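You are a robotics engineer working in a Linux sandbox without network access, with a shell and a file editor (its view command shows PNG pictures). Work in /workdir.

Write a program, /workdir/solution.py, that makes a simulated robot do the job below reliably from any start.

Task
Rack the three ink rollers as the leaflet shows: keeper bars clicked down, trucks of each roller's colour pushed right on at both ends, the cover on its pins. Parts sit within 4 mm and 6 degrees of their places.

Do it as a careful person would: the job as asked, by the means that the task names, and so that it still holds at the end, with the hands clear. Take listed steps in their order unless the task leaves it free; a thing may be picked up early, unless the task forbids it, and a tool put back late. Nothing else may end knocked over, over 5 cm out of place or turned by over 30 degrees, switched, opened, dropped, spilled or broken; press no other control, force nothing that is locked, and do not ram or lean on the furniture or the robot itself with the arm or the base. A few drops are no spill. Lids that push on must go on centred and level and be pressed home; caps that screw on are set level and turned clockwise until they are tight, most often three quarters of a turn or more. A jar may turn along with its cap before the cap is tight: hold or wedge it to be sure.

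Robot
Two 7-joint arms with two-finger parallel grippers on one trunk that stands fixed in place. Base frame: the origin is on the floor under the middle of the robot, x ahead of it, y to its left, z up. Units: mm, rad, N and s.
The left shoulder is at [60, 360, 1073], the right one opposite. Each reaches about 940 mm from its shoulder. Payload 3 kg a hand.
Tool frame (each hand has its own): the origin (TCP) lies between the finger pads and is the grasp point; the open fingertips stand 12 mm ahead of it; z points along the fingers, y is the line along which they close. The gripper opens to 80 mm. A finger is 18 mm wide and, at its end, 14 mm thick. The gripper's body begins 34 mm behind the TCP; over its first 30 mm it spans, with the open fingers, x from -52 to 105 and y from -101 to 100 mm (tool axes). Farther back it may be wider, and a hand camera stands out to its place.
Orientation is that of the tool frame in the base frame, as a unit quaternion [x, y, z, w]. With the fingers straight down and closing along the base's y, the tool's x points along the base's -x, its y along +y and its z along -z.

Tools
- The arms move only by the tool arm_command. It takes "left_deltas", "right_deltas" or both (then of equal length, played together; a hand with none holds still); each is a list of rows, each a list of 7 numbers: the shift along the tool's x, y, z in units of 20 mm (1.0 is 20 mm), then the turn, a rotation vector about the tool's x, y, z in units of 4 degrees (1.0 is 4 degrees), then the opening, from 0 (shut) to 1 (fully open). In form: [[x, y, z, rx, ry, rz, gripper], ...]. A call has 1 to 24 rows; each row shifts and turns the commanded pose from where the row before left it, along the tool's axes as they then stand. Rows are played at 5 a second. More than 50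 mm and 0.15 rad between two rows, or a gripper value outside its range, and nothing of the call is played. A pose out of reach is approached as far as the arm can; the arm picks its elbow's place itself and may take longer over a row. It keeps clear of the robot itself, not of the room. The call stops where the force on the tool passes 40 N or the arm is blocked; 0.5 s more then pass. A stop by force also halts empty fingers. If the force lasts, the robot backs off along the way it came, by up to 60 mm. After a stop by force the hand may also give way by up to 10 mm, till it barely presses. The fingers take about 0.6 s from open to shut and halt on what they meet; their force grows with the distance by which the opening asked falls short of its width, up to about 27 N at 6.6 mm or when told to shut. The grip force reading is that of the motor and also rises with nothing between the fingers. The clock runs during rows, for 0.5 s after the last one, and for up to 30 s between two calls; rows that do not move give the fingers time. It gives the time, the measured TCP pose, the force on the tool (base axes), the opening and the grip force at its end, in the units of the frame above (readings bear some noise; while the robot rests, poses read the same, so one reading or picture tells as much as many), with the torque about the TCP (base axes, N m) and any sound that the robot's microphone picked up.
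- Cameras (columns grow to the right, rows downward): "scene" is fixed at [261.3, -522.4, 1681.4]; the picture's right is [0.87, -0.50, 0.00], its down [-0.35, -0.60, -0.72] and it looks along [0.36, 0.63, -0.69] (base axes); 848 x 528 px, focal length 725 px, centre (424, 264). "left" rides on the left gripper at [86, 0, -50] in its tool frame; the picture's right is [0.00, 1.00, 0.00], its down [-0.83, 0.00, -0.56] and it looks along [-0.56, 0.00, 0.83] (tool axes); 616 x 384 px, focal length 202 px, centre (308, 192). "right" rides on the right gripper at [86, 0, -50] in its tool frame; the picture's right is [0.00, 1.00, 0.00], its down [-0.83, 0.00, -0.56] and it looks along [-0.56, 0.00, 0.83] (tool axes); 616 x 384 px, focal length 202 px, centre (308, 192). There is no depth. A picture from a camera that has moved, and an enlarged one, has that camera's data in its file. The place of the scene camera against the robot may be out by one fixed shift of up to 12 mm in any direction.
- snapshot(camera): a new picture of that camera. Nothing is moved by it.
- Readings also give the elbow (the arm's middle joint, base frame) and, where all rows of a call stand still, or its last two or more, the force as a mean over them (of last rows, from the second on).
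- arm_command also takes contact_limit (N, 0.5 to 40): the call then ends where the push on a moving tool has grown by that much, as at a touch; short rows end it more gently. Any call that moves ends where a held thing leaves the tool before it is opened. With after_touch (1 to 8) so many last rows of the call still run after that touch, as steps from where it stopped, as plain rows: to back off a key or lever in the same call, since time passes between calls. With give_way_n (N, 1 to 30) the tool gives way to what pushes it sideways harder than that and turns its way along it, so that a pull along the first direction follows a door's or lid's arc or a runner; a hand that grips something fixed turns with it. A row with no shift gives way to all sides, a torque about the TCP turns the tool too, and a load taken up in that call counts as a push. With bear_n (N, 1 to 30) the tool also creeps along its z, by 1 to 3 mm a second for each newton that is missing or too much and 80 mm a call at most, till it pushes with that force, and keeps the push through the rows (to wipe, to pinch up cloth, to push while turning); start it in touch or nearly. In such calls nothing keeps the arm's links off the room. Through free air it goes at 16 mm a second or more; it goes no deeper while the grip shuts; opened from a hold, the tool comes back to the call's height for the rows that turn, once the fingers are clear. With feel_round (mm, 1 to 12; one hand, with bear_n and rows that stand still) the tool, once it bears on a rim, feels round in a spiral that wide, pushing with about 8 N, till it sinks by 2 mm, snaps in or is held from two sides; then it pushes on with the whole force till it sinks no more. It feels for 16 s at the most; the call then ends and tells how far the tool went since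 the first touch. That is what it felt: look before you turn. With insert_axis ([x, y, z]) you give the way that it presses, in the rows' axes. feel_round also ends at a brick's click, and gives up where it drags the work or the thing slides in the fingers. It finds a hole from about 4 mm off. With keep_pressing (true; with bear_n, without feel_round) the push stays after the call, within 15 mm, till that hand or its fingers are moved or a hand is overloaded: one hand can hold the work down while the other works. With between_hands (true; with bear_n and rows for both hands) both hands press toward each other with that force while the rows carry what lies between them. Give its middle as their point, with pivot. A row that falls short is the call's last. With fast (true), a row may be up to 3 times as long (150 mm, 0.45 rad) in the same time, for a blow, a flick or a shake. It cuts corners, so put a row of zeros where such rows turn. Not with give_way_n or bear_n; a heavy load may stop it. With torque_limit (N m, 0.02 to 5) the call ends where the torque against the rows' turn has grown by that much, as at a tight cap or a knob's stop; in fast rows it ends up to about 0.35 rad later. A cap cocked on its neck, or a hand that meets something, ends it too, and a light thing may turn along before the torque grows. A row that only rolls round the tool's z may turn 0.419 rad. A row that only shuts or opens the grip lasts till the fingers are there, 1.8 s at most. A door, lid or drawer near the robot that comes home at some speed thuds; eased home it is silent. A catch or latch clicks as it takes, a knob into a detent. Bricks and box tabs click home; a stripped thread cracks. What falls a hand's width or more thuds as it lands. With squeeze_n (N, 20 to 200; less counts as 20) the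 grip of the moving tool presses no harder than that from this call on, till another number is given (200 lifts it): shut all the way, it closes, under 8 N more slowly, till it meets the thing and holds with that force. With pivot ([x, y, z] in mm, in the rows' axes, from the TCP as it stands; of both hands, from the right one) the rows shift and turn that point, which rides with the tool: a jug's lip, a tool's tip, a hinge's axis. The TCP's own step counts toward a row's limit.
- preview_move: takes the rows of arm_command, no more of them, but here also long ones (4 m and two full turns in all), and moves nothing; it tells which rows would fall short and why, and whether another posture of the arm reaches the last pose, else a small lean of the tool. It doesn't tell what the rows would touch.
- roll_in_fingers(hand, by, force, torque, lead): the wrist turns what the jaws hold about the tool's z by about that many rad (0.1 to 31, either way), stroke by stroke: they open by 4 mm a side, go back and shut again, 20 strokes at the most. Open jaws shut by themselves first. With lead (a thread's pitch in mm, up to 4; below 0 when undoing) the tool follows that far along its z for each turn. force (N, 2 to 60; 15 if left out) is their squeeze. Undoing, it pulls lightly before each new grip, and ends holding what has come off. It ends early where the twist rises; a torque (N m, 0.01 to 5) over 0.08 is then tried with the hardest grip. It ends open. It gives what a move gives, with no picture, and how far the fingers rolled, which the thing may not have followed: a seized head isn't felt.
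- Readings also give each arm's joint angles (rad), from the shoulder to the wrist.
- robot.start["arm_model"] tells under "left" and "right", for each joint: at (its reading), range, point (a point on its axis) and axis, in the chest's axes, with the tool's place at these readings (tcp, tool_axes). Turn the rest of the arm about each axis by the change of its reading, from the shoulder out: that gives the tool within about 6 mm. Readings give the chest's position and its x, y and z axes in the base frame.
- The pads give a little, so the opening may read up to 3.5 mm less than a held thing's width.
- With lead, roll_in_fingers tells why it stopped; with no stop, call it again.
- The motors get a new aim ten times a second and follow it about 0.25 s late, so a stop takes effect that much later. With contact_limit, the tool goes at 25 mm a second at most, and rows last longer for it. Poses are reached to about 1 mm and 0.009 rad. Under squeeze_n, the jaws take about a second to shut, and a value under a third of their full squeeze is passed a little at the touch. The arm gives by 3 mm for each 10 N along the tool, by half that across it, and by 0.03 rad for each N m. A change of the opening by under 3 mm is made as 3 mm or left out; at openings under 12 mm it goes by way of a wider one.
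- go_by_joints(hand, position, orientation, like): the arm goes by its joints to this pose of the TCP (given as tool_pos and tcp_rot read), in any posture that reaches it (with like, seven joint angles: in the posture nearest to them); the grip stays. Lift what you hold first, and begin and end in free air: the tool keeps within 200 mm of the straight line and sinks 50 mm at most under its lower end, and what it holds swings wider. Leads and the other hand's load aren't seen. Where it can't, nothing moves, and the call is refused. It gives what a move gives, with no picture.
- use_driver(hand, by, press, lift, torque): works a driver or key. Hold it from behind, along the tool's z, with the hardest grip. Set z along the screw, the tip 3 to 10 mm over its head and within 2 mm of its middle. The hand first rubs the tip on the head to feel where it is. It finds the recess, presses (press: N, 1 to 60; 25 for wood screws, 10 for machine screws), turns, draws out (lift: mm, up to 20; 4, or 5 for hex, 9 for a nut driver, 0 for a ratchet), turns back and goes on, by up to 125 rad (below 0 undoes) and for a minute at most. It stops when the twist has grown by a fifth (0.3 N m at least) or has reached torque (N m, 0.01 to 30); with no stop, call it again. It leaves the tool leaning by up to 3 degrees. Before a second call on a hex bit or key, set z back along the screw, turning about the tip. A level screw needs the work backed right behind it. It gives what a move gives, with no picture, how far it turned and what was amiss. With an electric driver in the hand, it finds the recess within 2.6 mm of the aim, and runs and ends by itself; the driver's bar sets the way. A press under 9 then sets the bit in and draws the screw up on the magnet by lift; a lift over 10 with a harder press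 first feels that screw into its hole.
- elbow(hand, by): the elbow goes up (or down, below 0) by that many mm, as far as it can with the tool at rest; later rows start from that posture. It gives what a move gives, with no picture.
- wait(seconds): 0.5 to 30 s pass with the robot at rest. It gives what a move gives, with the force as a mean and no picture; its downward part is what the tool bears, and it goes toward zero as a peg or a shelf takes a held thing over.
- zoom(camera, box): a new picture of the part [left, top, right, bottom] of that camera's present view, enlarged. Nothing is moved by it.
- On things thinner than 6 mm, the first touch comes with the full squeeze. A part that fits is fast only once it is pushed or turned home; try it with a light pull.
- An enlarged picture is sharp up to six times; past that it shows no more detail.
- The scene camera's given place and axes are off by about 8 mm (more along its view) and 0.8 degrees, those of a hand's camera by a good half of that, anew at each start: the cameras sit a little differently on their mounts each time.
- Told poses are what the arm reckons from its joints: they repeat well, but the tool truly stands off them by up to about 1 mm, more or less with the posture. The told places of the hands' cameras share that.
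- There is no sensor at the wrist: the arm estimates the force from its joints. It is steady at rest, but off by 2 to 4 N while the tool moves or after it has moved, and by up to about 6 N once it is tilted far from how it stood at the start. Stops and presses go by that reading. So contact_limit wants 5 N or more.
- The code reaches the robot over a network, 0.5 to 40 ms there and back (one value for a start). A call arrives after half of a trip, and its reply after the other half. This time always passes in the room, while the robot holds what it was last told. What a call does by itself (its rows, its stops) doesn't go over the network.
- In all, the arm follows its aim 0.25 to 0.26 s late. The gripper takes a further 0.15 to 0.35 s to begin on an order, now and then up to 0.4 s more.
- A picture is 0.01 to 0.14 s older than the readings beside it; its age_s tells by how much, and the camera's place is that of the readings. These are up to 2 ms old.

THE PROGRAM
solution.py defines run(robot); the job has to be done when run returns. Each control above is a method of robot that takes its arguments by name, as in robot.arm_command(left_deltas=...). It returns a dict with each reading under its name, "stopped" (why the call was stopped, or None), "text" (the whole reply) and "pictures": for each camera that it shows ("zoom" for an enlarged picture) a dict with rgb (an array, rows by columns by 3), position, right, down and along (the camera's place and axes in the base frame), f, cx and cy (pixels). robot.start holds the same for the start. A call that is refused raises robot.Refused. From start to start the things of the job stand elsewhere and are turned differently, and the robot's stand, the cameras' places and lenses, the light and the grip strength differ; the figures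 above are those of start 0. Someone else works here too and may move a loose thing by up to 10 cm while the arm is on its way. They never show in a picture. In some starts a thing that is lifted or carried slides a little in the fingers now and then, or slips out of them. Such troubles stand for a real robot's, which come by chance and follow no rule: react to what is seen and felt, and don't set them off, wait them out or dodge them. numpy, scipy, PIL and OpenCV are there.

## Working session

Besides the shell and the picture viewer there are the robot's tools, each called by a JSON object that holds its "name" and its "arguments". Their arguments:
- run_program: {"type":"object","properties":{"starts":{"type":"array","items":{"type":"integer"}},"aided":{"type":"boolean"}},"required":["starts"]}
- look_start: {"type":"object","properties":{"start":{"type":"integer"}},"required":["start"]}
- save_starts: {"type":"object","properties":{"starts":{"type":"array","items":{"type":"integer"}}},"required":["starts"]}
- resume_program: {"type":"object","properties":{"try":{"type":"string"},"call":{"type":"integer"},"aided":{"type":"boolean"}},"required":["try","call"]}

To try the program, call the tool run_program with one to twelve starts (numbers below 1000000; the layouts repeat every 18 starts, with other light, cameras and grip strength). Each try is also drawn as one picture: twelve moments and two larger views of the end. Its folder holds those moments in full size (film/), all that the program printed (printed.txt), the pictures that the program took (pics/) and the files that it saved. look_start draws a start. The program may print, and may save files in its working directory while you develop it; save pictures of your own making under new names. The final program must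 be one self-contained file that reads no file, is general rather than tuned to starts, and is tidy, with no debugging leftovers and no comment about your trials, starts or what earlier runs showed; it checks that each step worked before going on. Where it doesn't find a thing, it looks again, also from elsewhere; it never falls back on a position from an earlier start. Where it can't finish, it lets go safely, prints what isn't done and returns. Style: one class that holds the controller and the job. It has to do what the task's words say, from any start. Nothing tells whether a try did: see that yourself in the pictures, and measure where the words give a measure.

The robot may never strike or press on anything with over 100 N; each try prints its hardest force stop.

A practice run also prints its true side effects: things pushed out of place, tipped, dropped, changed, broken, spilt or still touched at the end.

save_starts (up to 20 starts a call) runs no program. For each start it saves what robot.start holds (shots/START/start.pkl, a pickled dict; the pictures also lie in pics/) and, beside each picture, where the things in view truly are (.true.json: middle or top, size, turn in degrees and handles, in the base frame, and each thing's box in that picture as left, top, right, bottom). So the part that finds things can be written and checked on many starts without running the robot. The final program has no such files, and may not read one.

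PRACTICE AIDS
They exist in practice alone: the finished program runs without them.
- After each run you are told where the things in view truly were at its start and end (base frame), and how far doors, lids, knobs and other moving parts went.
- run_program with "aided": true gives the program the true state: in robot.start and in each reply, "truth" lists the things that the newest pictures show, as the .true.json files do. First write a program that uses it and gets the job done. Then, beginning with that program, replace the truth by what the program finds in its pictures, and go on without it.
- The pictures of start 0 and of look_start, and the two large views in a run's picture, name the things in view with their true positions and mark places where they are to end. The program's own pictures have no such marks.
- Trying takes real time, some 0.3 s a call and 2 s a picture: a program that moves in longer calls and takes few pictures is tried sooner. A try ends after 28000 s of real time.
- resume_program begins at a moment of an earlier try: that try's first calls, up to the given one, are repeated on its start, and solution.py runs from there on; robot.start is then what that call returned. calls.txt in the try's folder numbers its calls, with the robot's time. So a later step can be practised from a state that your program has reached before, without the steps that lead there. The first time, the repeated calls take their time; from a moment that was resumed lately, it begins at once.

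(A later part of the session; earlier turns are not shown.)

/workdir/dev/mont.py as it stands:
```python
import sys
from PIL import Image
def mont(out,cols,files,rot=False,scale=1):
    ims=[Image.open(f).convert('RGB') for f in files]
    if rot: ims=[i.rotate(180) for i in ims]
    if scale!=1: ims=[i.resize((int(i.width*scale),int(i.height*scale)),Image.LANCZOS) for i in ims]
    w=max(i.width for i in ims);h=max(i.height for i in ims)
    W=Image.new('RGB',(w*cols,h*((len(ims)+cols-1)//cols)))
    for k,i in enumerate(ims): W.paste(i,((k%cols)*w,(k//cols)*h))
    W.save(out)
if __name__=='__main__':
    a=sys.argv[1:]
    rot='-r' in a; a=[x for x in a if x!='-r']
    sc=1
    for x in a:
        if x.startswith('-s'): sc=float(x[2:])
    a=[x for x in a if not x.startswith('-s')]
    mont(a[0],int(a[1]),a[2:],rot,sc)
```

View /workdir/tmp/a.png

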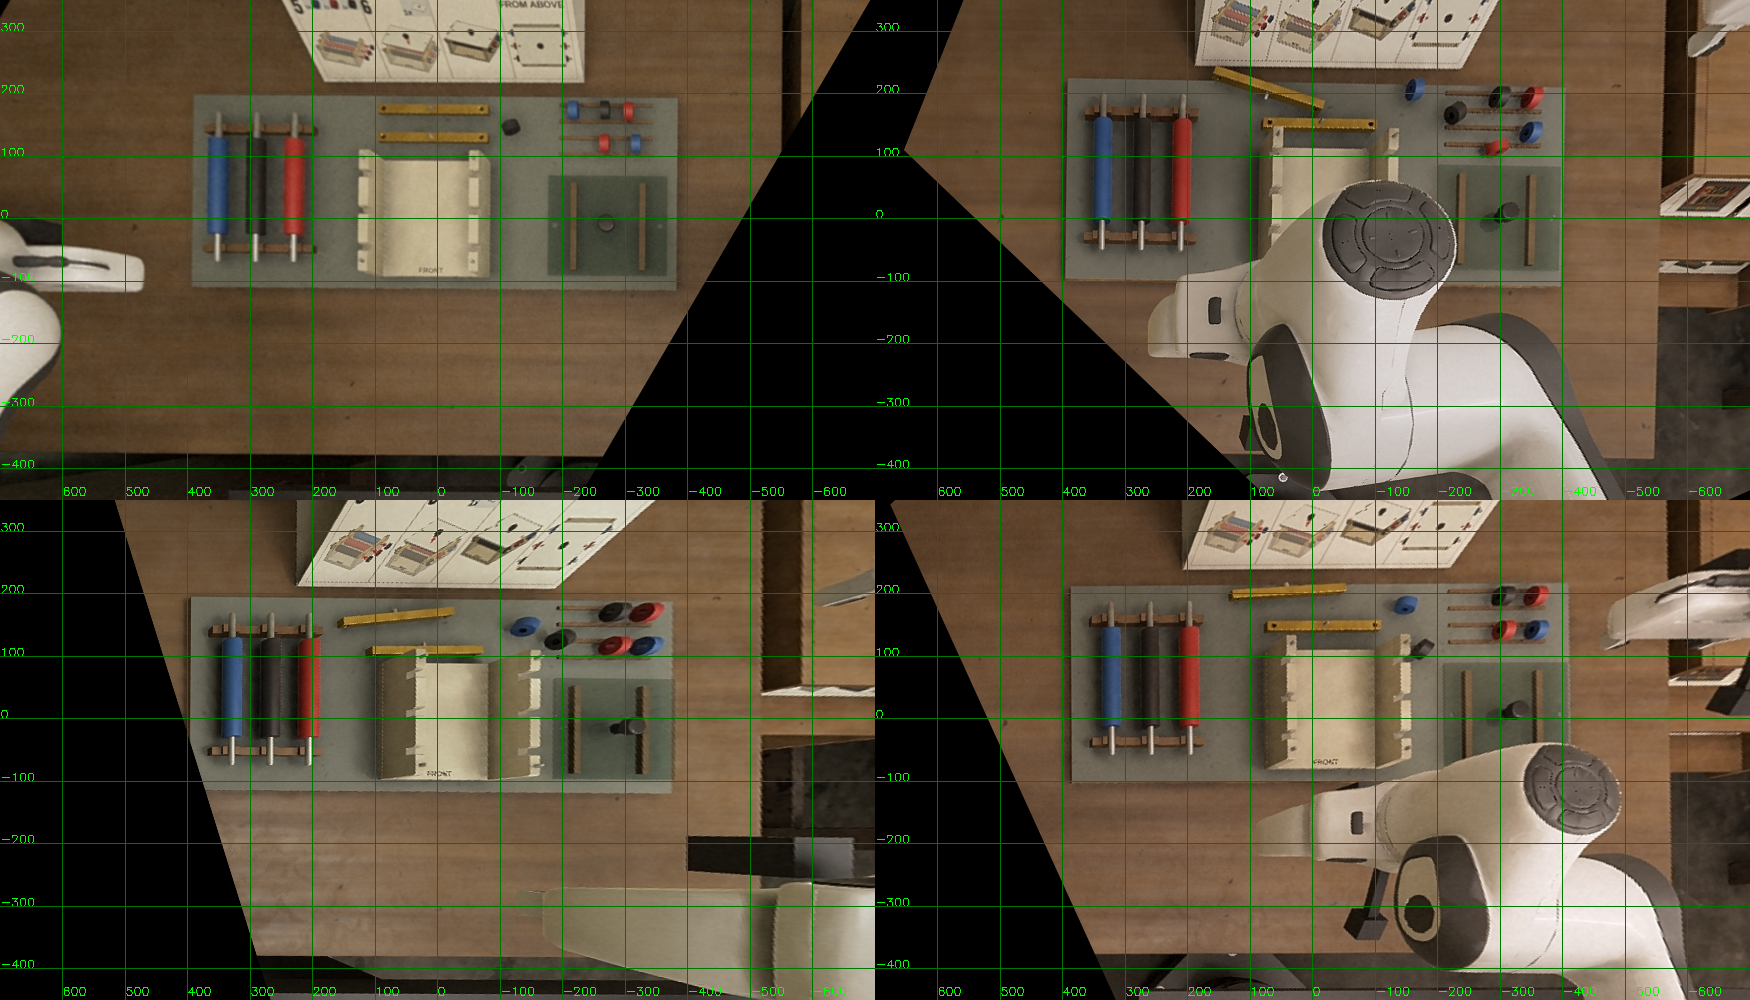

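```bash
cd /workdir; cat > dev/base2.py <<'E'
import numpy as np, cv2, pickle
from scipy.spatial.transform import Rotation as Rot
from PIL import Image
def down(yaw=0.0, pitch=0.0, roll=0.0):
    R0=np.array([[-1,0,0],[0,1,0],[0,0,-1.]])
    return Rot.from_euler('z',yaw,degrees=True).as_matrix()@Rot.from_euler('y',-pitch,degrees=True).as_matrix()@Rot.from_euler('x',roll,degrees=True).as_matrix()@R0
def box(c,h):
    return [np.array(c)+np.array(h)*[a,b,d] for a in(-1,1) for b in(-1,1) for d in(-1,1)]
class B:
    def __init__(s,robot):
        s.robot=robot; s.r=robot.start; s.g={h:(1.0 if s.r[h+'_finger_force']<5 else 0.) for h in('left','right')}; s.cmd={h:s.pose(h) for h in s.g}
    def pose(s,h):
        return np.array(s.r[h+'_tool_pos'],float),Rot.from_quat(s.r[h+'_tcp_rot']).as_matrix()
    def call(s,h,rows,**kw):
        s.r=s.robot.arm_command(**{h+'_deltas':rows},**kw)
        extra={k:v for k,v in s.r.items() if not k.startswith(('left','right','chest','time','text','pictures')) and v}
        if extra: print('   !',s.r['time_s'],extra)
    def move(s,h,p,R=None,g=None,step=45,hold=0,tag=None,**kw):
        if g is not None: s.g[h]=g
        p0,R0=s.cmd[h]
        if R is None: R=R0
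        p=np.array(p,float); rv=Rot.from_matrix(R0.T@R).as_rotvec()
        n=max(1,int(np.ceil(max(np.linalg.norm(p-p0)/step,np.linalg.norm(rv)/0.14))))
        rows=[];Rc=R0
        for i in range(n):
            rows.append(list(Rc.T@((p-p0)/n)/20)+list(np.degrees(rv/n)/4)+[s.g[h]]); Rc=Rc@Rot.from_rotvec(rv/n).as_matrix()
        rows+=[[0]*6+[s.g[h]]]*hold
        s.cmd[h]=(p,R)
        for i in range(0,len(rows),24):
            s.call(h,rows[i:i+24],**kw)
            if s.r['stopped']: s.cmd[h]=s.pose(h);break
        if tag: print(tag,'at',s.pose(h)[0],'err',np.round(s.pose(h)[0]-p,1),'F',s.r[h+'_force'],'M',s.r[h+'_moment'],'gap',s.r[h+'_finger_gap'])
    def fine(s,h,p,R=None,tol=.5):
        s.move(h,p,R,hold=1)
        for i in range(5):
            e=np.array(p)-s.pose(h)[0]
            if abs(e).max()<tol:break
            s.move(h,s.cmd[h][0]+e*.7,hold=1)
        print('fine',i,np.round(np.array(p)-s.pose(h)[0],1))
        s.cmd[h]=(s.pose(h)[0],s.cmd[h][1])
    def grip(s,h,g,n=2,**kw):
        s.g[h]=g; s.call(h,[[0,0,0,0,0,0,g]]*n,**kw)
        print('grip',g,s.r[h+'_finger_gap'],s.r[h+'_finger_force'],s.r[h+'_force'])
    def shot(s,h,pts,name):
        t,R=s.pose(h);a=R@[-0.5634,0,0.8262]; d=R@[-0.8262,0,-0.5634];r=R[:,1];c=t+R@[86.2,0,-50.4]
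        D=np.array(pts,float)-c; z=np.maximum(D@a,5)
        u=308+202*(D@r)/z; v=192+202*(D@d)/z
        bx=[max(0,u.min()),max(0,v.min()),min(616,u.max()),min(384,v.max())]
        p=dict(s.robot.zoom(camera=h,box=[int(round(x)) for x in bx])['pictures']['zoom'])
        p['tool']=s.pose(h); p['gap']=s.r[h+'_finger_gap']; p['hand']=h
        pickle.dump(p,open(name+'.pkl','wb')); Image.fromarray(p['rgb']).save(name+'.png')
    def inhand(s,h,name,half=(40,40,25)):
        t,R=s.pose(h); s.shot(h,[t+R@q for q in box([0,0,5],half)],name)
    def scene(s,P,half,name):
        if not hasattr(s,'sc'): s.sc=s.robot.snapshot(camera='scene')['pictures']['scene']
        p=s.sc;d=np.array(P)-p['position']; z=d@p['along'];u=p['cx']+p['f']*(d@p['right'])/z; v=p['cy']+p['f']*(d@p['down'])/z;w=p['f']*half/z
        Image.fromarray(s.robot.zoom(camera='scene',box=[int(max(0,u-w)),int(max(0,v-w*.62)),int(min(848,u+w)),int(min(528,v+w*.62))])['pictures']['zoom']['rgb']).save(name+'.png')
E
cat dev/base2.py > solution.py; cat >> solution.py <<'E'
def run(robot):
    b=B(robot);L='left'
    b.move('right',[400,-400,1050],down())
    b.move(L,[560,160,1050],down(0,10));b.shot(L,box([890,168,873],[70,220,140]),'leaf0')
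    b.move(L,[560,0,1000],down(20,10));b.shot(L,box([890,168,873],[70,220,140]),'leaf1')
    for k,(x,xs) in enumerate([(777,400),(732,440)]):
        b.move(L,[720,160,900],down(),g=.25)
        b.move(L,[x,160,810],down())
        b.fine(L,[x,160,785])
        b.move(L,[x,160,776.7],step=5,hold=2,tag='over pin')
        b.grip(L,0)
        b.move(L,[x,160,800],step=8,hold=3,tag='lifted');b.inhand(L,f'pin{k}',(30,100,25))
        b.move(L,[720,160,900],step=25)
        b.move(L,[xs,160,900],step=40,hold=3,tag='carried');b.inhand(L,f'pinb{k}',(30,100,25))
        b.move(L,[xs,160,775],step=30)
        b.move(L,[xs,160,764.5],step=4,contact_limit=6,tag='down')
        b.grip(L,.25)
        b.move(L,[xs,160,900])
    for y,x in [(434,546),(374,602),(494,658)]:
        b.move(L,[647,y,900],down(),g=.55)
        b.move(L,[647,y,800]);b.fine(L,[647,y,785]);b.move(L,[647,y,773],step=6,hold=2,tag='at roller')
        b.grip(L,0)
        b.move(L,[647,y,880],step=25,hold=3,tag='lifted')
        b.move(L,[x,160,880],down(-90),step=35)
        b.fine(L,[x,160,838]); b.inhand(L,f'rol{x}',(90,40,25))
        b.move(L,[x,160,807],step=4,contact_limit=8,hold=2,tag='down')
        b.grip(L,.5)
        b.move(L,[x,160,900])
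    b.shot(L,box([602,160,810],[100,120,20]),'racked')
    # bar
    for xs,y in [(440,243.5),(400,76.5)]:
        b.move(L,[xs,160,900],down(-90),g=.4)
        b.move(L,[xs,160,770]);b.fine(L,[xs,160,765]);b.move(L,[xs,160,757],step=5,hold=2,tag='at bar')
        b.grip(L,0)
        b.move(L,[xs,160,880],step=25,hold=3,tag='lifted')
        b.move(L,[602,y,880],down(0),step=35)
        b.fine(L,[602,y,847]); b.inhand(L,f'bar{xs}',(90,30,25))
        for z in (840,837,835,833,831,829,827):
            b.move(L,[602,y,z],step=3,hold=2,tag='press')
        b.inhand(L,f'barD{xs}',(90,30,25))
        b.grip(L,.4)
        b.move(L,[602,y,900])
    b.move(L,[560,160,920],down())
    b.shot(L,box([602,160,810],[100,120,20]),'bars')
E
```

```text
(no output)
```

{"name": "run_program", "arguments": {"starts": [8]}}

```text
start 8: the program ran to its end; ended at 179 s after 136 calls; force stops 0; side effects: none; picture: runs/007_start8/film.png
truly, at the start (base frame, mm): black ink roller middle [647.0, 434.0, 773.0], turned 0.0 degrees; black roller truck middle [705.0, 6.0, 766.0], turned 114.0 degrees; black roller truck middle [774.0, -115.0, 766.0], turned -90.0 degrees; red ink roller middle [647.0, 374.0, 773.0], turned 0.0 degrees; red roller truck middle [721.0, -115.0, 766.0], turned -90.0 degrees; red roller truck middle [774.0, -165.0, 766.0], turned -90.0 degrees; blue ink roller middle [647.0, 494.0, 773.0], turned 0.0 degrees; blue roller truck middle [721.0, -165.0, 766.0], turned -90.0 degrees; blue roller truck middle [758.0, 20.0, 766.0], turned 73.0 degrees; dust cover middle [592.0, -120.0, 774.0], turned -90.0 degrees; keeper bar middle [732.0, 160.0, 762.0], turned 0.0 degrees; keeper bar middle [777.0, 160.0, 762.0], turned 0.0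 degrees; roller rack middle [602.0, 160.0, 789.0], turned -90.0 degrees; roller board middle [647.0, 160.0, 757.0], turned -90.0 degrees; roller leaflet middle [918.0, 168.0, 873.0], turned -90.0 degrees
truly, at the end (base frame, mm): black ink roller middle [556.0, 160.0, 808.0], turned -91.0 degrees; black roller truck middle [709.0, 7.0, 766.0], turned 114.0 degrees; black roller truck middle [777.0, -115.0, 766.0], turned -90.0 degrees; red ink roller middle [611.0, 160.0, 808.0], turned -91.0 degrees; red roller truck middle [724.0, -115.0, 766.0], turned -90.0 degrees; red roller truck middle [777.0, -165.0, 766.0], turned -90.0 degrees; blue ink roller middle [667.0, 158.0, 808.0], turned -91.0 degrees; blue roller truck middle [724.0, -165.0, 766.0], turned -90.0 degrees; blue roller truck middle [762.0, 19.0, 766.0], turned 73.0 degrees; dust cover middle [594.0, -120.0, 774.0], turned -90.0 degrees; keeper bar middle [600.0, 244.0, 834.0], turned 90.0 degrees; keeper bar middle [603.0, 77.0, 837.0], turned 90.0 degrees; roller rack middle [612.0, 160.0, 789.0], turned -91.0 degrees; roller board middle [649.0, 160.0, 757.0], turned -90.0 degrees; roller leaflet middle [918.0, 168.0, 873.0], turned -90.0 degrees

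grip 0.5 40.3 0.1 [0.0, -0.7, 0.1]
fine 1 [-0.1 -0.3 -0.1]
at roller at [646.8 493.8 773. ] err [-0.2 -0.2  0. ] F [-0.5, 0.1, 1.0] M [0.36, 0.12, 0.2] gap 44.4
grip 0 27.4 43.8 [-1.8, 2.3, 1.0]
lifted at [647.3 493.6 880.4] err [ 0.3 -0.4  0.4] F [-0.7, 0.6, -2.8] M [0.18, -0.06, 0.06] gap 27.4
fine 1 [ 0.4 -0.2  0.4]
down at [657.7 159.8 808.2] err [-0.3 -0.2  1.2] F [-0.3, -0.4, -1.2] M [0.23, -0.1, 0.31] gap 27.4
grip 0.5 40.3 0.1 [-0.3, 0.1, -0.1]
fine 4 [ 3.4 -1.5  9.7]
at bar at [443.1 161.2 756.7] err [ 3.1  1.2 -0.3] F [-11.8, 1.9, -0.5] M [0.09, -0.83, 0.23] gap 32.2
grip 0 13.3 44.3 [-13.2, 2.7, -0.9]
lifted at [446.6 161.3 880.3] err [6.6 1.3 0.3] F [-0.6, 0.4, -1.4] M [0.01, 0.06, -0.05] gap 13.3
fine 4 [-0.3 -0.2 -0.4]
press at [601.1 243.4 843.4] err [-0.9 -0.1  3.4] F [-3.6, -0.3, 8.1] M [0.12, -0.1, 0.33] gap 13.3
press at [601.1 243.4 843.3] err [-0.9 -0.1  6.3] F [-6.8, 0.5, 15.9] M [0.18, 0.17, 0.26] gap 13.3
press at [601.1 243.4 843.3] err [-0.9 -0.1  8.3] F [-8.6, 1.0, 20.6] M [0.17, 0.13, 0.26] gap 13.3
press at [601.2 243.4 843.3] err [-0.8 -0.1 10.3] F [-10.4, 1.5, 25.0] M [0.15, 0.11, 0.26] gap 13.3
press at [601.2 243.3 843.2] err [-0.8 -0.2 12.2] F [-11.6, 1.7, 27.5] M [0.15, 0.07, 0.27] gap 13.3
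press at [601.6 243.2 842.1] err [-0.4 -0.3 13.1] F [-13.1, 2.1, 31.4] M [0.14, -0.02, 0.3] gap 13.3
press at [602.  243.4 841.2] err [ 0.  -0.1 14.2] F [-13.2, 2.3, 33.3] M [0.13, 0.01, 0.28] gap 13.3
grip 0.4 32.2 0.0 [-1.3, -0.5, 0.5]
fine 4 [0.  0.  0.3]
at bar at [399.7 160.4 757.2] err [-0.3  0.4  0.2] F [0.5, -0.1, -0.2] M [-0.03, 0.13, 0.23] gap 32.2
grip 0 13.3 44.4 [-0.1, 0.0, 2.4]
lifted at [399.9 159.8 880. ] err [-0.1 -0.2  0. ] F [0.5, 0.1, -2.1] M [0.26, -0.01, 0.08] gap 13.3
fine 2 [ 0.1 -0.4  0.1]
press at [601.8  76.8 843.3] err [-0.2  0.3  3.3] F [-1.3, 3.1, 6.0] M [0.14, 0.15, -0.05] gap 13.3
press at [601.8  76.8 843.3] err [-0.2  0.3  6.3] F [-3.1, 4.0, 11.4] M [0.19, 0.09, 0.02] gap 13.3
press at [601.8  76.7 843.2] err [-0.2  0.2  8.2] F [-5.0, 5.3, 15.8] M [0.18, 0.11, 0.03] gap 13.3
press at [601.8  76.7 843.2] err [-0.2  0.2 10.2] F [-6.3, 6.2, 19.9] M [0.18, 0.11, 0.06] gap 13.3
press at [601.8  76.7 843.2] err [-0.2  0.2 12.2] F [-8.0, 7.0, 24.0] M [0.2, 0.07, 0.03] gap 13.3
press at [601.9  76.7 843.2] err [-0.1  0.2 14.2] F [-9.6, 7.9, 28.3] M [0.19, 0.02, 0.05] gap 13.3
press at [602.4  76.7 842.4] err [ 0.4  0.2 15.4] F [-9.9, 8.6, 30.6] M [0.21, 0.02, 0.12] gap 13.3
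grip 0.4 32.2 0.0 [0.3, 0.0, -0.8]
```

```bash
cd /workdir/runs/007_start8; head -22 printed.txt | cut -c1-150; python3 ../../dev/mont.py ../../tmp/a.png 3 -s0.8 leaf0.png pin0.png pinb1.png rol602.png racked.png bar400.png barD400.png bars.png leaf1.png
```

```text
fine 0 [ 0.1 -0.3  0. ]
over pin at [777.9 159.5 776.8] err [ 0.9 -0.5  0.1] F [-0.3, 0.1, 0.1] M [0.24, -0.07, 0.17] gap 20.4
grip 0 4.8 43.8 [-0.2, 0.2, 0.1]
lifted at [777.  159.5 800.1] err [ 0.  -0.5  0.1] F [0.6, -0.1, -1.9] M [0.45, 0.07, -0.17] gap 4.8
carried at [400.3 160.  900.2] err [0.3 0.  0.2] F [-0.9, 0.2, -0.1] M [0.19, -0.09, 0.05] gap 4.8
   ! 23.5 {'stopped': "stopped in row 3 (left hand): the force on the tool changed by as much as was asked; the commanded pose now lies on the row's l
down at [400.5 159.7 764.9] err [ 0.5 -0.3  0.4] F [1.1, 0.1, -1.3] M [0.14, 0.23, 0.17] gap 4.8
grip 0.25 20.0 0.0 [1.0, -0.1, -1.3]
fine 2 [ 0.1 -0.2  0.1]
over pin at [732.4 159.6 777.3] err [ 0.4 -0.4  0.6] F [-1.1, 0.3, 0.8] M [-0.16, -0.03, -0.06] gap 20.0
grip 0 4.8 43.6 [-1.3, 0.2, 1.0]
lifted at [732.5 159.7 800.8] err [ 0.5 -0.3  0.8] F [-0.6, 0.7, -2.0] M [0.02, 0.01, -0.27] gap 4.8
carried at [440.2 161.1 900.9] err [0.2 1.1 0.9] F [0.8, -0.6, -1.4] M [0.17, 0.21, -0.07] gap 4.8
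down at [440.  161.  765.4] err [0.  1.  0.9] F [0.5, 0.1, 0.5] M [0.14, 0.04, 0.16] gap 4.8
grip 0.25 19.6 0.0 [0.3, 0.4, 1.2]
fine 1 [-0.1  0.   0. ]
at roller at [647.2 434.1 773.8] err [0.2 0.1 0.8] F [-0.5, -0.6, 0.4] M [0.25, -0.11, 0.07] gap 43.7
grip 0 27.4 43.9 [-0.9, -0.5, 0.6]
lifted at [647.1 433.7 880.2] err [ 0.1 -0.3  0.2] F [-0.7, -0.1, -4.1] M [-0.06, 0.02, 0.26] gap 27.4
fine 2 [ 0.2  0.  -0.3]
down at [546.2 160.1 808.4] err [0.2 0.1 1.4] F [-0.5, -0.6, 0.5] M [0.04, -0.03, 0.12] gap 27.4
grip 0.5 40.3 0.0 [-0.4, -1.0, 0.0]
```

View /workdir/tmp/a.png

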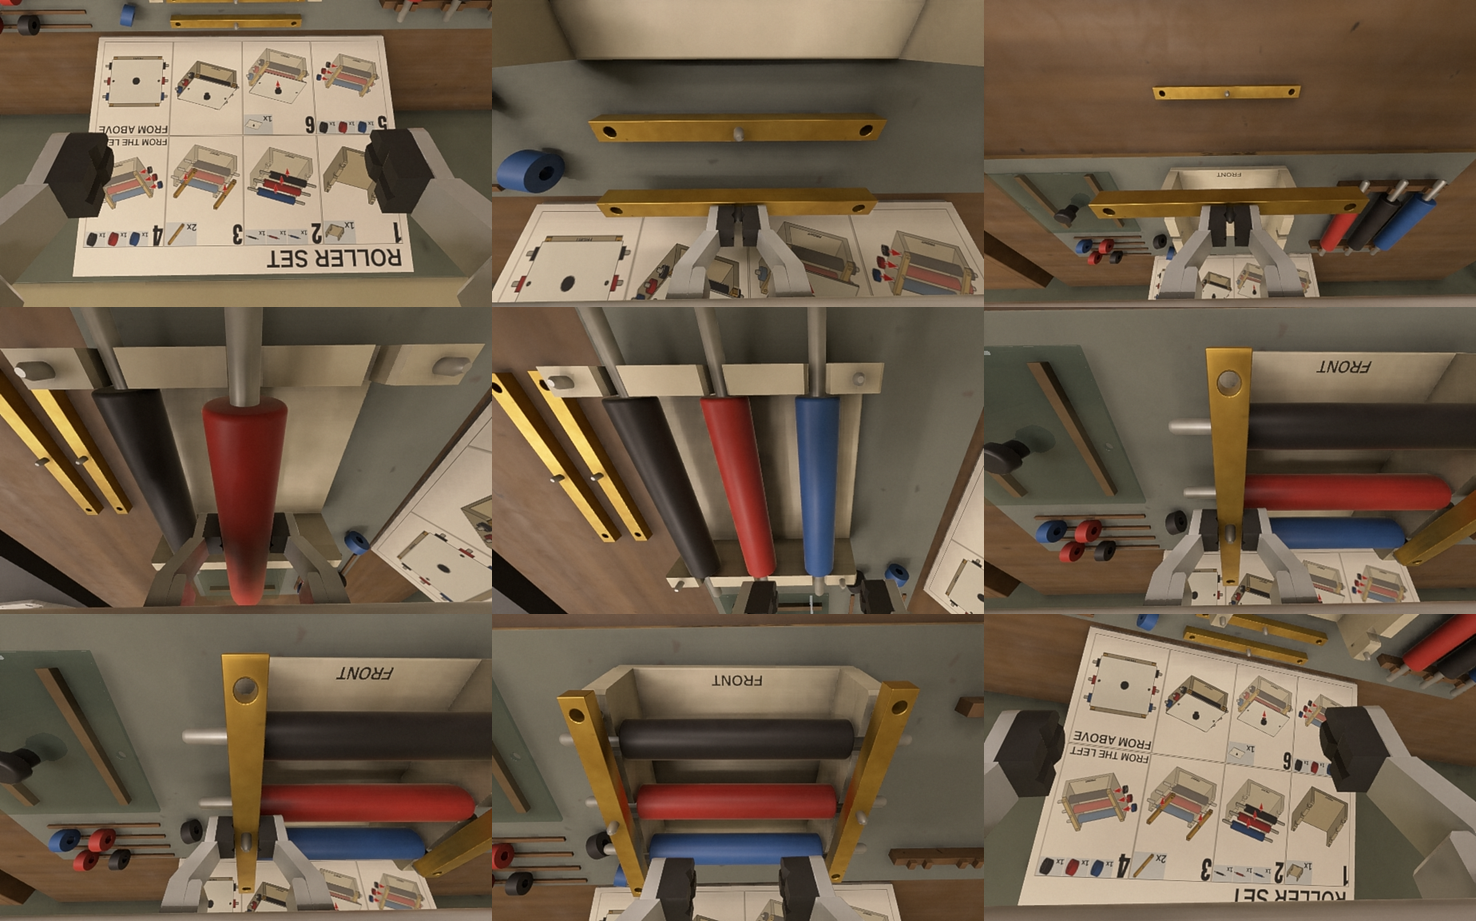

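```bash
cd /workdir; grep zoom runs/007_start8/calls.txt | tr '\n' ';'; cat dev/base2.py > solution.py; cat >> solution.py <<'E'
def run(robot):
    b=B(robot);L='left';Rr='right'
    for xs,y in [(400,243.5),(440,76.5)]:
        if xs==440:
            b.move(L,[440,160,900],down(),g=.25);b.move(L,[440,160,780]);b.fine(L,[440,161,775]);b.move(L,[440,161,764.7],step=5,hold=2);b.grip(L,0)
            b.move(L,[440,160,780],step=8);b.move(L,[390,160,780]);b.move(L,[390,160,764.7],step=4);b.grip(L,.25);b.move(L,[390,160,900]);xs=390
        b.move(L,[xs,160,900],down(-90),g=.4)
        b.move(L,[xs,160,770]);b.fine(L,[xs,160,765]);b.move(L,[xs,160,757],step=5,hold=2,tag='at bar')
        b.grip(L,0)
        b.move(L,[xs,160,880],step=25,hold=3,tag='lifted')
        b.move(L,[602,y,880],down(0),step=35)
        b.fine(L,[602,y,847]); b.inhand(L,f'bar{xs}',(90,30,25))
        for z in (840,838,836,834,832,830,828,826):
            b.move(L,[602,y,z],step=3,hold=2,tag='press')
        b.inhand(L,f'barD{xs}',(90,30,25))
        b.grip(L,.4)
        b.move(L,[602,y,900])
    b.move(L,[560,160,920],down())
    b.shot(L,box([602,160,810],[100,120,20]),'bars')
E
```

```text
3 5.4 s zoom;5 7.0 s zoom;12 16.1 s zoom;15 20.4 s zoom;28 36.8 s zoom;31 40.9 s zoom;47 64.6 s zoom;63 89.0 s zoom;77 109.7 s zoom;81 114.8 s zoom;99 136.7 s zoom;107 145.0 s zoom;124 167.3 s zoom;132 175.6 s zoom;136 179.5 s zoom;
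```

{"name": "resume_program", "arguments": {"try": "007_start8", "call": 80}}

```text
start 8: the program ran to its end; ended at 194 s after 66 calls; force stops 0; side effects: none; picture: runs/008_start8/film.png
truly, at the start (base frame, mm): black ink roller middle [647.0, 434.0, 773.0], turned 0.0 degrees; black roller truck middle [705.0, 6.0, 766.0], turned 114.0 degrees; black roller truck middle [774.0, -115.0, 766.0], turned -90.0 degrees; red ink roller middle [647.0, 374.0, 773.0], turned 0.0 degrees; red roller truck middle [721.0, -115.0, 766.0], turned -90.0 degrees; red roller truck middle [774.0, -165.0, 766.0], turned -90.0 degrees; blue ink roller middle [647.0, 494.0, 773.0], turned 0.0 degrees; blue roller truck middle [721.0, -165.0, 766.0], turned -90.0 degrees; blue roller truck middle [758.0, 20.0, 766.0], turned 73.0 degrees; dust cover middle [592.0, -120.0, 774.0], turned -90.0 degrees; keeper bar middle [732.0, 160.0, 762.0], turned 0.0 degrees; keeper bar middle [777.0, 160.0, 762.0], turned 0.0 degrees; roller rack middle [602.0, 160.0, 789.0], turned -90.0 degrees; roller board middle [647.0, 160.0, 757.0], turned -90.0 degrees; roller leaflet middle [918.0, 168.0, 873.0], turned -90.0 degrees
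truly, at the end (base frame, mm): black ink roller middle [546.0, 160.0, 808.0], turned -90.0 degrees; black roller truck middle [708.0, 7.0, 766.0], turned 114.0 degrees; black roller truck middle [774.0, -115.0, 766.0], turned -90.0 degrees; red ink roller middle [602.0, 160.0, 808.0], turned -90.0 degrees; red roller truck middle [721.0, -115.0, 766.0], turned -90.0 degrees; red roller truck middle [774.0, -165.0, 766.0], turned -90.0 degrees; blue ink roller middle [658.0, 160.0, 808.0], turned -90.0 degrees; blue roller truck middle [721.0, -165.0, 766.0], turned -90.0 degrees; blue roller truck middle [761.0, 19.0, 766.0], turned 73.0 degrees; dust cover middle [592.0, -120.0, 774.0], turned -90.0 degrees; keeper bar middle [602.0, 76.0, 829.0], turned 90.0 degrees; keeper bar middle [602.0, 243.0, 829.0], turned 90.0 degrees; roller rack middle [602.0, 160.0, 789.0], turned -90.0 degrees; roller board middle [647.0, 160.0, 757.0], turned -90.0 degrees; roller leaflet middle [918.0, 168.0, 873.0], turned -90.0 degrees
fine 2 [ 0.   0.1 -0.3]
at bar at [400.  160.3 757.2] err [0.  0.3 0.2] F [-1.7, -0.2, 0.7] M [0.37, -0.12, 0.36] gap 32.2
grip 0 13.3 43.5 [-1.5, -0.7, 0.8]
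lifted at [400.2 160.7 880.1] err [0.2 0.7 0.1] F [0.0, 0.8, -1.6] M [0.19, -0.16, 0.16] gap 13.3
fine 1 [ 0.2 -0.4  0.4]
press at [602.1 243.6 840.9] err [0.1 0.1 0.9] F [0.4, 0.2, -0.7] M [0.05, 0.1, 0.29] gap 13.3
press at [601.8 243.9 838.6] err [-0.2  0.4  0.6] F [0.9, 0.1, -1.0] M [0.04, 0.07, 0.21] gap 13.3
press at [601.9 243.8 836.6] err [-0.1  0.3  0.6] F [-1.6, -0.7, -1.2] M [-0.06, 0.04, 0.23] gap 13.3
press at [602.1 243.6 836.3] err [0.1 0.1 2.3] F [-4.0, -0.5, 4.2] M [0.0, 0.04, 0.18] gap 13.3
press at [602.1 243.6 836.3] err [0.1 0.1 4.3] F [-6.4, 0.1, 9.2] M [-0.03, 0.01, 0.2] gap 13.3
press at [602.1 243.5 836.2] err [0.1 0.  6.2] F [-4.5, 0.8, 11.1] M [0.01, 0.07, 0.23] gap 13.3
   ! 140.2 {'heard': 'snap'}
press at [601.2 243.5 835.2] err [-0.8  0.   7.2] F [-8.3, 1.0, 14.2] M [0.04, -0.01, 0.22] gap 13.3
press at [601.3 243.5 835.2] err [-0.7  0.   9.2] F [-12.1, 2.3, 19.6] M [0.01, 0.04, 0.21] gap 13.3
grip 0.4 32.2 0.1 [0.2, 0.0, -0.4]
fine 4 [ 1.1 -0.1 -0.2]
grip 0 4.8 43.8 [-0.5, 0.9, -1.6]
grip 0.25 20.0 0.1 [0.4, 0.1, 0.8]
fine 1 [-0.4  0.1 -0.3]
at bar at [389.4 160.2 757.1] err [-0.6  0.2  0.1] F [-0.5, -0.1, 0.2] M [0.15, 0.06, -0.03] gap 31.8
grip 0 13.3 44.0 [-0.6, 0.2, -0.3]
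lifted at [389.5 160.4 879.8] err [-0.5  0.4 -0.2] F [-0.5, -0.3, -1.3] M [0.1, 0.08, 0.05] gap 13.3
fine 4 [0.5 0.5 0.3]
press at [602.6  76.7 840.3] err [0.6 0.2 0.3] F [-0.9, 1.3, -0.7] M [0.09, -0.01, 0.25] gap 13.3
press at [602.7  76.8 838.6] err [0.7 0.3 0.6] F [-0.8, 0.7, -0.5] M [0.13, -0.07, 0.23] gap 13.3
press at [602.3  76.7 836.5] err [0.3 0.2 0.5] F [-0.6, 0.4, -0.2] M [0.12, -0.04, 0.17] gap 13.3
press at [602.4  76.6 836.4] err [0.4 0.1 2.4] F [-0.5, 0.4, 3.1] M [0.12, -0.02, 0.17] gap 13.3
press at [602.4  76.4 836.3] err [ 0.4 -0.1  4.3] F [-2.1, 1.2, 7.2] M [0.13, -0.04, 0.16] gap 13.3
press at [602.4  76.5 836.3] err [0.4 0.  6.3] F [-1.9, 0.6, 11.0] M [0.11, -0.03, 0.16] gap 13.3
press at [602.5  76.5 836.2] err [0.5 0.  8.2] F [-3.0, 1.3, 14.7] M [0.12, 0.01, 0.16] gap 13.3
   ! 189.7 {'heard': 'snap'}
press at [602.   76.5 835.2] err [0.  0.  9.2] F [-6.0, 2.3, 18.1] M [0.14, -0.02, 0.2] gap 13.3
grip 0.4 32.2 0.0 [-0.5, 0.6, 0.5]
```

```bash
cd /workdir; tail -1 runs/008_start8/calls.txt; cat dev/base2.py > solution.py; cat >> solution.py <<'E'
def run(robot):
    b=B(robot);L='left';Rr='right'
    b.move(L,[602,262,900],down(-90),g=42/80)
    b.move(L,[602,263,840]);b.move(L,[602,263,812],step=8,hold=2,tag='stop');b.fine(L,[602,261.5,812])
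    for k,(px,py,x,dx,dz) in enumerate([(721,-115,602,0,0),(721,-165,658,1.5,0),(774,-115,546,0,-1.5)]):
        b.move(Rr,[700,-140,900],down(90),g=.48)
        b.move(Rr,[px,py-4.5,810]);b.fine(Rr,[px,py-4.5,795]);b.move(Rr,[px,py-4.5,770.5],step=6,hold=2,tag='at truck')
        b.grip(Rr,0)
        b.move(Rr,[px,py-4.5,850],step=20)
        b.move(Rr,[x,10,850],step=35)
        b.move(Rr,[x,20,830],step=35,hold=2);b.inhand(Rr,f'tA{k}',(50,30,30))
        b.fine(Rr,[x+dx,27,812.5+dz]);b.inhand(Rr,f'tB{k}',(30,25,25))
        for y in (33,37,42,48,54,58,61,64):
            b.move(Rr,[x+dx,y,812.5+dz],step=3,hold=2,tag='push')
            if abs(b.r['right_force'][1])>28:break
        print(b.r['left_force'],b.r['left_tool_pos'])
        b.inhand(Rr,f'tC{k}',(30,25,25))
        b.move(Rr,b.pose(Rr)[0])
        b.grip(Rr,.48)
        b.move(Rr,b.pose(Rr)[0]+[0,0,90])
    b.move(Rr,[602,60,900],down(90,-15))
    b.shot(Rr,box([602,60,810],[100,30,20]),'trucks')
E
```

```text
146 194.0 s zoom
```

{"name": "resume_program", "arguments": {"try": "008_start8", "call": 145}}

```text
start 8: the program ran to its end; ended at 297 s after 92 calls; force stops 0; side effects: rr keeper2 is still touched; picture: runs/009_start8/film.png
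truly, at the start (base frame, mm): black ink roller middle [647.0, 434.0, 773.0], turned 0.0 degrees; black roller truck middle [705.0, 6.0, 766.0], turned 114.0 degrees; black roller truck middle [774.0, -115.0, 766.0], turned -90.0 degrees; red ink roller middle [647.0, 374.0, 773.0], turned 0.0 degrees; red roller truck middle [721.0, -115.0, 766.0], turned -90.0 degrees; red roller truck middle [774.0, -165.0, 766.0], turned -90.0 degrees; blue ink roller middle [647.0, 494.0, 773.0], turned 0.0 degrees; blue roller truck middle [721.0, -165.0, 766.0], turned -90.0 degrees; blue roller truck middle [758.0, 20.0, 766.0], turned 73.0 degrees; dust cover middle [592.0, -120.0, 774.0], turned -90.0 degrees; keeper bar middle [732.0, 160.0, 762.0], turned 0.0 degrees; keeper bar middle [777.0, 160.0, 762.0], turned 0.0 degrees; roller rack middle [602.0, 160.0, 789.0], turned -90.0 degrees; roller board middle [647.0, 160.0, 757.0], turned -90.0 degrees; roller leaflet middle [918.0, 168.0, 873.0], turned -90.0 degrees
truly, at the end (base frame, mm): black ink roller middle [547.0, 166.0, 808.0], turned -90.0 degrees; black roller truck middle [708.0, 8.0, 766.0], turned 114.0 degrees; black roller truck middle [546.0, 40.0, 759.0], turned 5.0 degrees; red ink roller middle [603.0, 164.0, 808.0], turned -91.0 degrees; red roller truck middle [601.0, 66.0, 807.0], turned -91.0 degrees; blue ink roller middle [658.0, 163.0, 808.0], turned -90.0 degrees; blue roller truck middle [658.0, 65.0, 807.0], turned -90.0 degrees; blue roller truck middle [761.0, 20.0, 766.0], turned 73.0 degrees; dust cover middle [592.0, -119.0, 774.0], turned -90.0 degrees; keeper bar middle [602.0, 80.0, 829.0], turned 89.0 degrees; keeper bar middle [603.0, 247.0, 829.0], turned 89.0 degrees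; roller rack middle [603.0, 164.0, 789.0], turned -91.0 degrees; roller board middle [647.0, 161.0, 757.0], turned -90.0 degrees; roller leaflet middle [918.0, 168.0, 873.0], turned -90.0 degrees
t [601.6  53.7 812.7] err [-0.4 -0.3  0.2] F [2.9, -0.1, -1.1] M [-0.06, 0.17, -0.03] gap 26.6
push at [601.9  57.3 812.6] err [-0.1 -0.7  0.1] F [2.3, -2.3, -0.3] M [0.09, 0.22, 0.0] gap 26.6
push at [602.   57.4 812.5] err [ 0.  -3.6  0. ] F [-0.4, -9.8, 1.5] M [0.12, 0.21, 0.05] gap 26.6
push at [602.3  57.4 812.4] err [ 0.3 -6.6 -0.1] F [-1.5, -14.6, 2.5] M [0.09, 0.19, 0.11] gap 26.6
[0.5, -0.3, 0.1] [601.7, 261.2, 812.5]
grip 0.48 38.9 0.2 [2.2, -0.6, -0.3]
fine 1 [-0.2 -0.1  0.4]
at truck at [ 720.7 -169.6  770.9] err [-0.3 -0.1  0.4] F [1.9, 1.2, -1.3] M [-0.06, 0.26, 0.17] gap 38.9
grip 0 26.6 44.2 [4.1, 1.3, 0.2]
fine 1 [ 0.1 -0.3 -0.1]
push at [659.2  32.5 812.7] err [-0.3 -0.5  0.2] F [1.0, -0.9, -1.8] M [0.04, 0.05, 0.12] gap 26.6
push at [659.5  36.6 812.8] err [ 0.  -0.4  0.3] F [-0.2, -1.8, 1.1] M [0.06, 0.0, -0.02] gap 26.6
push at [659.6  41.7 812.9] err [ 0.1 -0.3  0.4] F [1.0, -0.3, -1.1] M [-0.02, 0.13, 0.1] gap 26.6
push at [659.3  47.  812.7] err [-0.2 -1.   0.2] F [0.8, -0.7, -2.5] M [0.03, 0.07, 0.06] gap 26.6
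push at [659.4  53.8 812.6] err [-0.1 -0.2  0.1] F [0.8, 0.4, -2.5] M [-0.02, 0.02, -0.02] gap 26.6
push at [659.6  57.7 812.8] err [ 0.1 -0.3  0.3] F [-0.1, -1.4, -0.3] M [0.07, 0.05, 0.07] gap 26.6
push at [659.6  57.7 812.8] err [ 0.1 -3.3  0.3] F [-3.0, -7.3, -0.2] M [0.1, 0.04, 0.04] gap 26.6
push at [659.6  57.8 812.8] err [ 0.1 -6.2  0.3] F [-3.4, -13.4, 0.9] M [0.13, 0.08, 0.11] gap 26.6
[0.2, -0.3, 0.9] [601.8, 261.0, 812.4]
grip 0.48 38.5 0.1 [2.1, 0.0, -2.2]
fine 2 [ 0.2 -0.1  0.3]
at truck at [ 773.8 -119.5  771. ] err [-0.2  0.   0.5] F [2.2, 1.5, -0.3] M [-0.18, 0.43, 0.19] gap 38.5
grip 0 26.6 44.3 [4.7, 2.1, 0.4]
fine 4 [ 0.2 -0.4  0.3]
push at [545.7  32.5 810.8] err [-0.3 -0.5 -0.2] F [2.5, -1.4, -2.3] M [-0.1, 0.19, 0.02] gap 26.6
push at [546.2  32.5 810.6] err [ 0.2 -4.5 -0.4] F [0.8, -11.2, 0.0] M [-0.08, 0.24, 0.08] gap 26.6
push at [546.8  32.8 810.3] err [ 0.8 -9.2 -0.7] F [-1.6, -20.8, 2.2] M [-0.08, 0.22, 0.14] gap 26.6
push at [546.7  36.2 808.6] err [  0.7 -11.8  -2.4] F [-0.6, -25.4, -1.1] M [-0.05, 0.4, 0.12] gap 26.6
push at [546.3  46.1 808.7] err [ 0.3 -7.9 -2.3] F [1.1, -16.7, -3.2] M [-0.25, 0.43, 0.05] gap 26.6
push at [546.3  46.2 808.7] err [  0.3 -11.8  -2.3] F [-1.4, -25.8, 0.1] M [-0.28, 0.41, 0.06] gap 26.6
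push at [546.7  46.9 808.7] err [  0.7 -14.1  -2.3] F [-4.6, -32.1, 1.8] M [-0.27, 0.34, 0.08] gap 26.6
[2.6, 6.8, -0.3] [602.4, 264.4, 812.8]
grip 0.48 38.9 0.0 [2.6, 0.4, -2.9]
```

```bash
cd /workdir; grep -n '!' runs/009_start8/printed.txt; grep zoom runs/009_start8/calls.txt | tr '\n' ';'; cd runs/009_start8;  python3 ../../dev/mont.py ../../tmp/a.png 3 -s0.8 tA0.png tB0.png tC0.png tB2.png tC2.png trucks.png
```

```text
3 5.4 s zoom;5 7.0 s zoom;12 16.1 s zoom;15 20.4 s zoom;28 36.8 s zoom;31 40.9 s zoom;47 64.6 s zoom;63 89.0 s zoom;77 109.7 s zoom;92 131.8 s zoom;101 141.3 s zoom;133 180.3 s zoom;142 189.7 s zoom;164 220.1 s zoom;169 223.9 s zoom;178 234.2 s zoom;191 249.2 s zoom;194 251.2 s zoom;203 261.5 s zoom;217 278.0 s zoom;224 283.6 s zoom;232 292.8 s zoom;237 296.9 s zoom;
```

View /workdir/tmp/a.png

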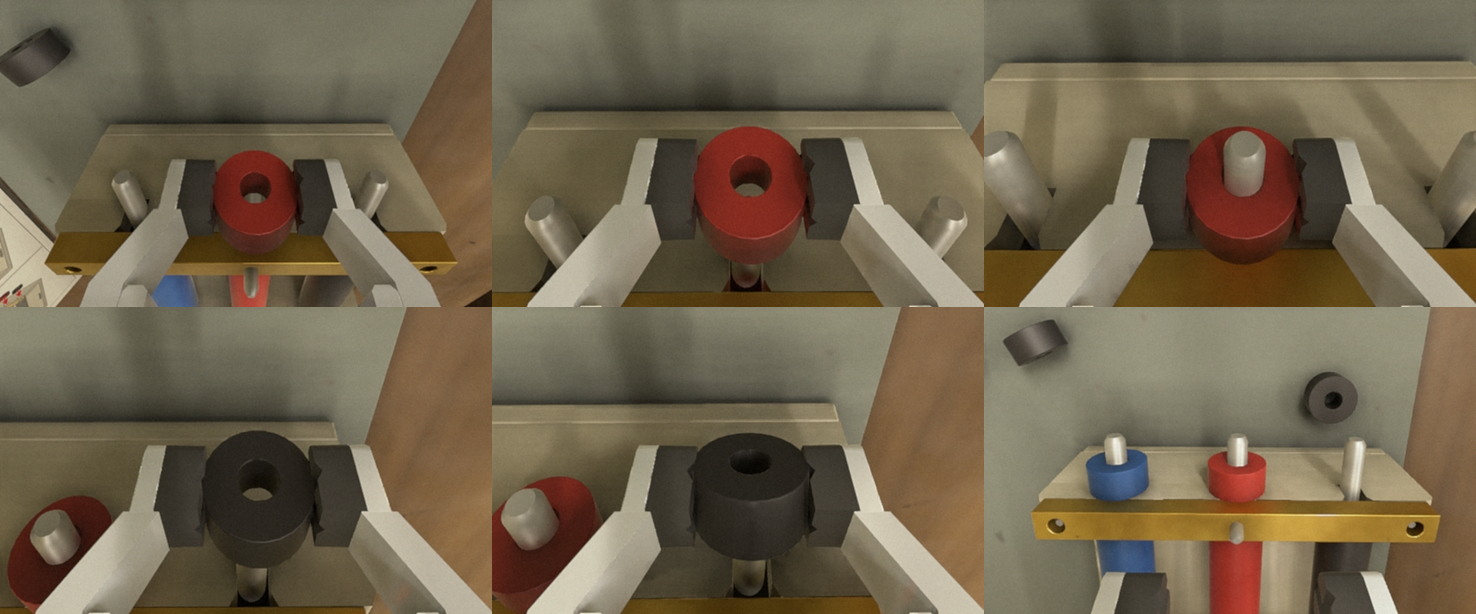

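```bash
cd /workdir; cat dev/base2.py > solution.py; cat >> solution.py <<'E'
def run(robot):
    b=B(robot);L='left';Rr='right'
    b.g[L]=42/80
    for k in range(6):
        b.move(Rr,b.cmd[Rr][0]+[0,1.5,0],hold=2,tag='push');print(b.r['left_force'],b.r['left_tool_pos'])
        if abs(b.r['right_force'][1])>31:break
    b.move(Rr,b.pose(Rr)[0]+[0,-1,0],hold=2,tag='relax')
    for k in range(4):
        b.move(Rr,b.cmd[Rr][0]+[0,-2,0],hold=2,tag='pull')
    b.move(Rr,b.cmd[Rr][0]+[0,12,0],step=3,contact_limit=8,hold=2,tag='again')
    b.grip(Rr,.48)
    b.move(Rr,b.pose(Rr)[0]+[0,0,90])
    b.move(Rr,[400,-400,1000],down())
    b.move(L,[602,266,812]);b.move(L,[602,266,920])
    b.move(L,[592,-120,900],down(-90),g=.6)
    b.move(L,[592,-120,810]);b.fine(L,[592,-120,800]);b.move(L,[592,-120,780],step=6,hold=2,tag='at knob')
    b.grip(L,0)
    b.move(L,[592,-120,890],step=20,hold=2,tag='lifted')
    b.move(L,[602,161,890],step=30,hold=2,tag='carried')
    b.fine(L,[602,161.5,865]);b.inhand(L,'cov',(110,90,25))
    b.move(L,[602,161.5,848],step=3,contact_limit=7,hold=2,tag='down')
    for k in range(4):
        b.move(L,b.cmd[L][0]+[0,0,-2],hold=2,tag='press')
    b.move(L,b.pose(L)[0]);b.grip(L,.6)
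    b.move(L,[602,161,930]);b.shot(L,box([602,160,830],[100,100,20]),'cov2')
E
```

```text
(no output)
```

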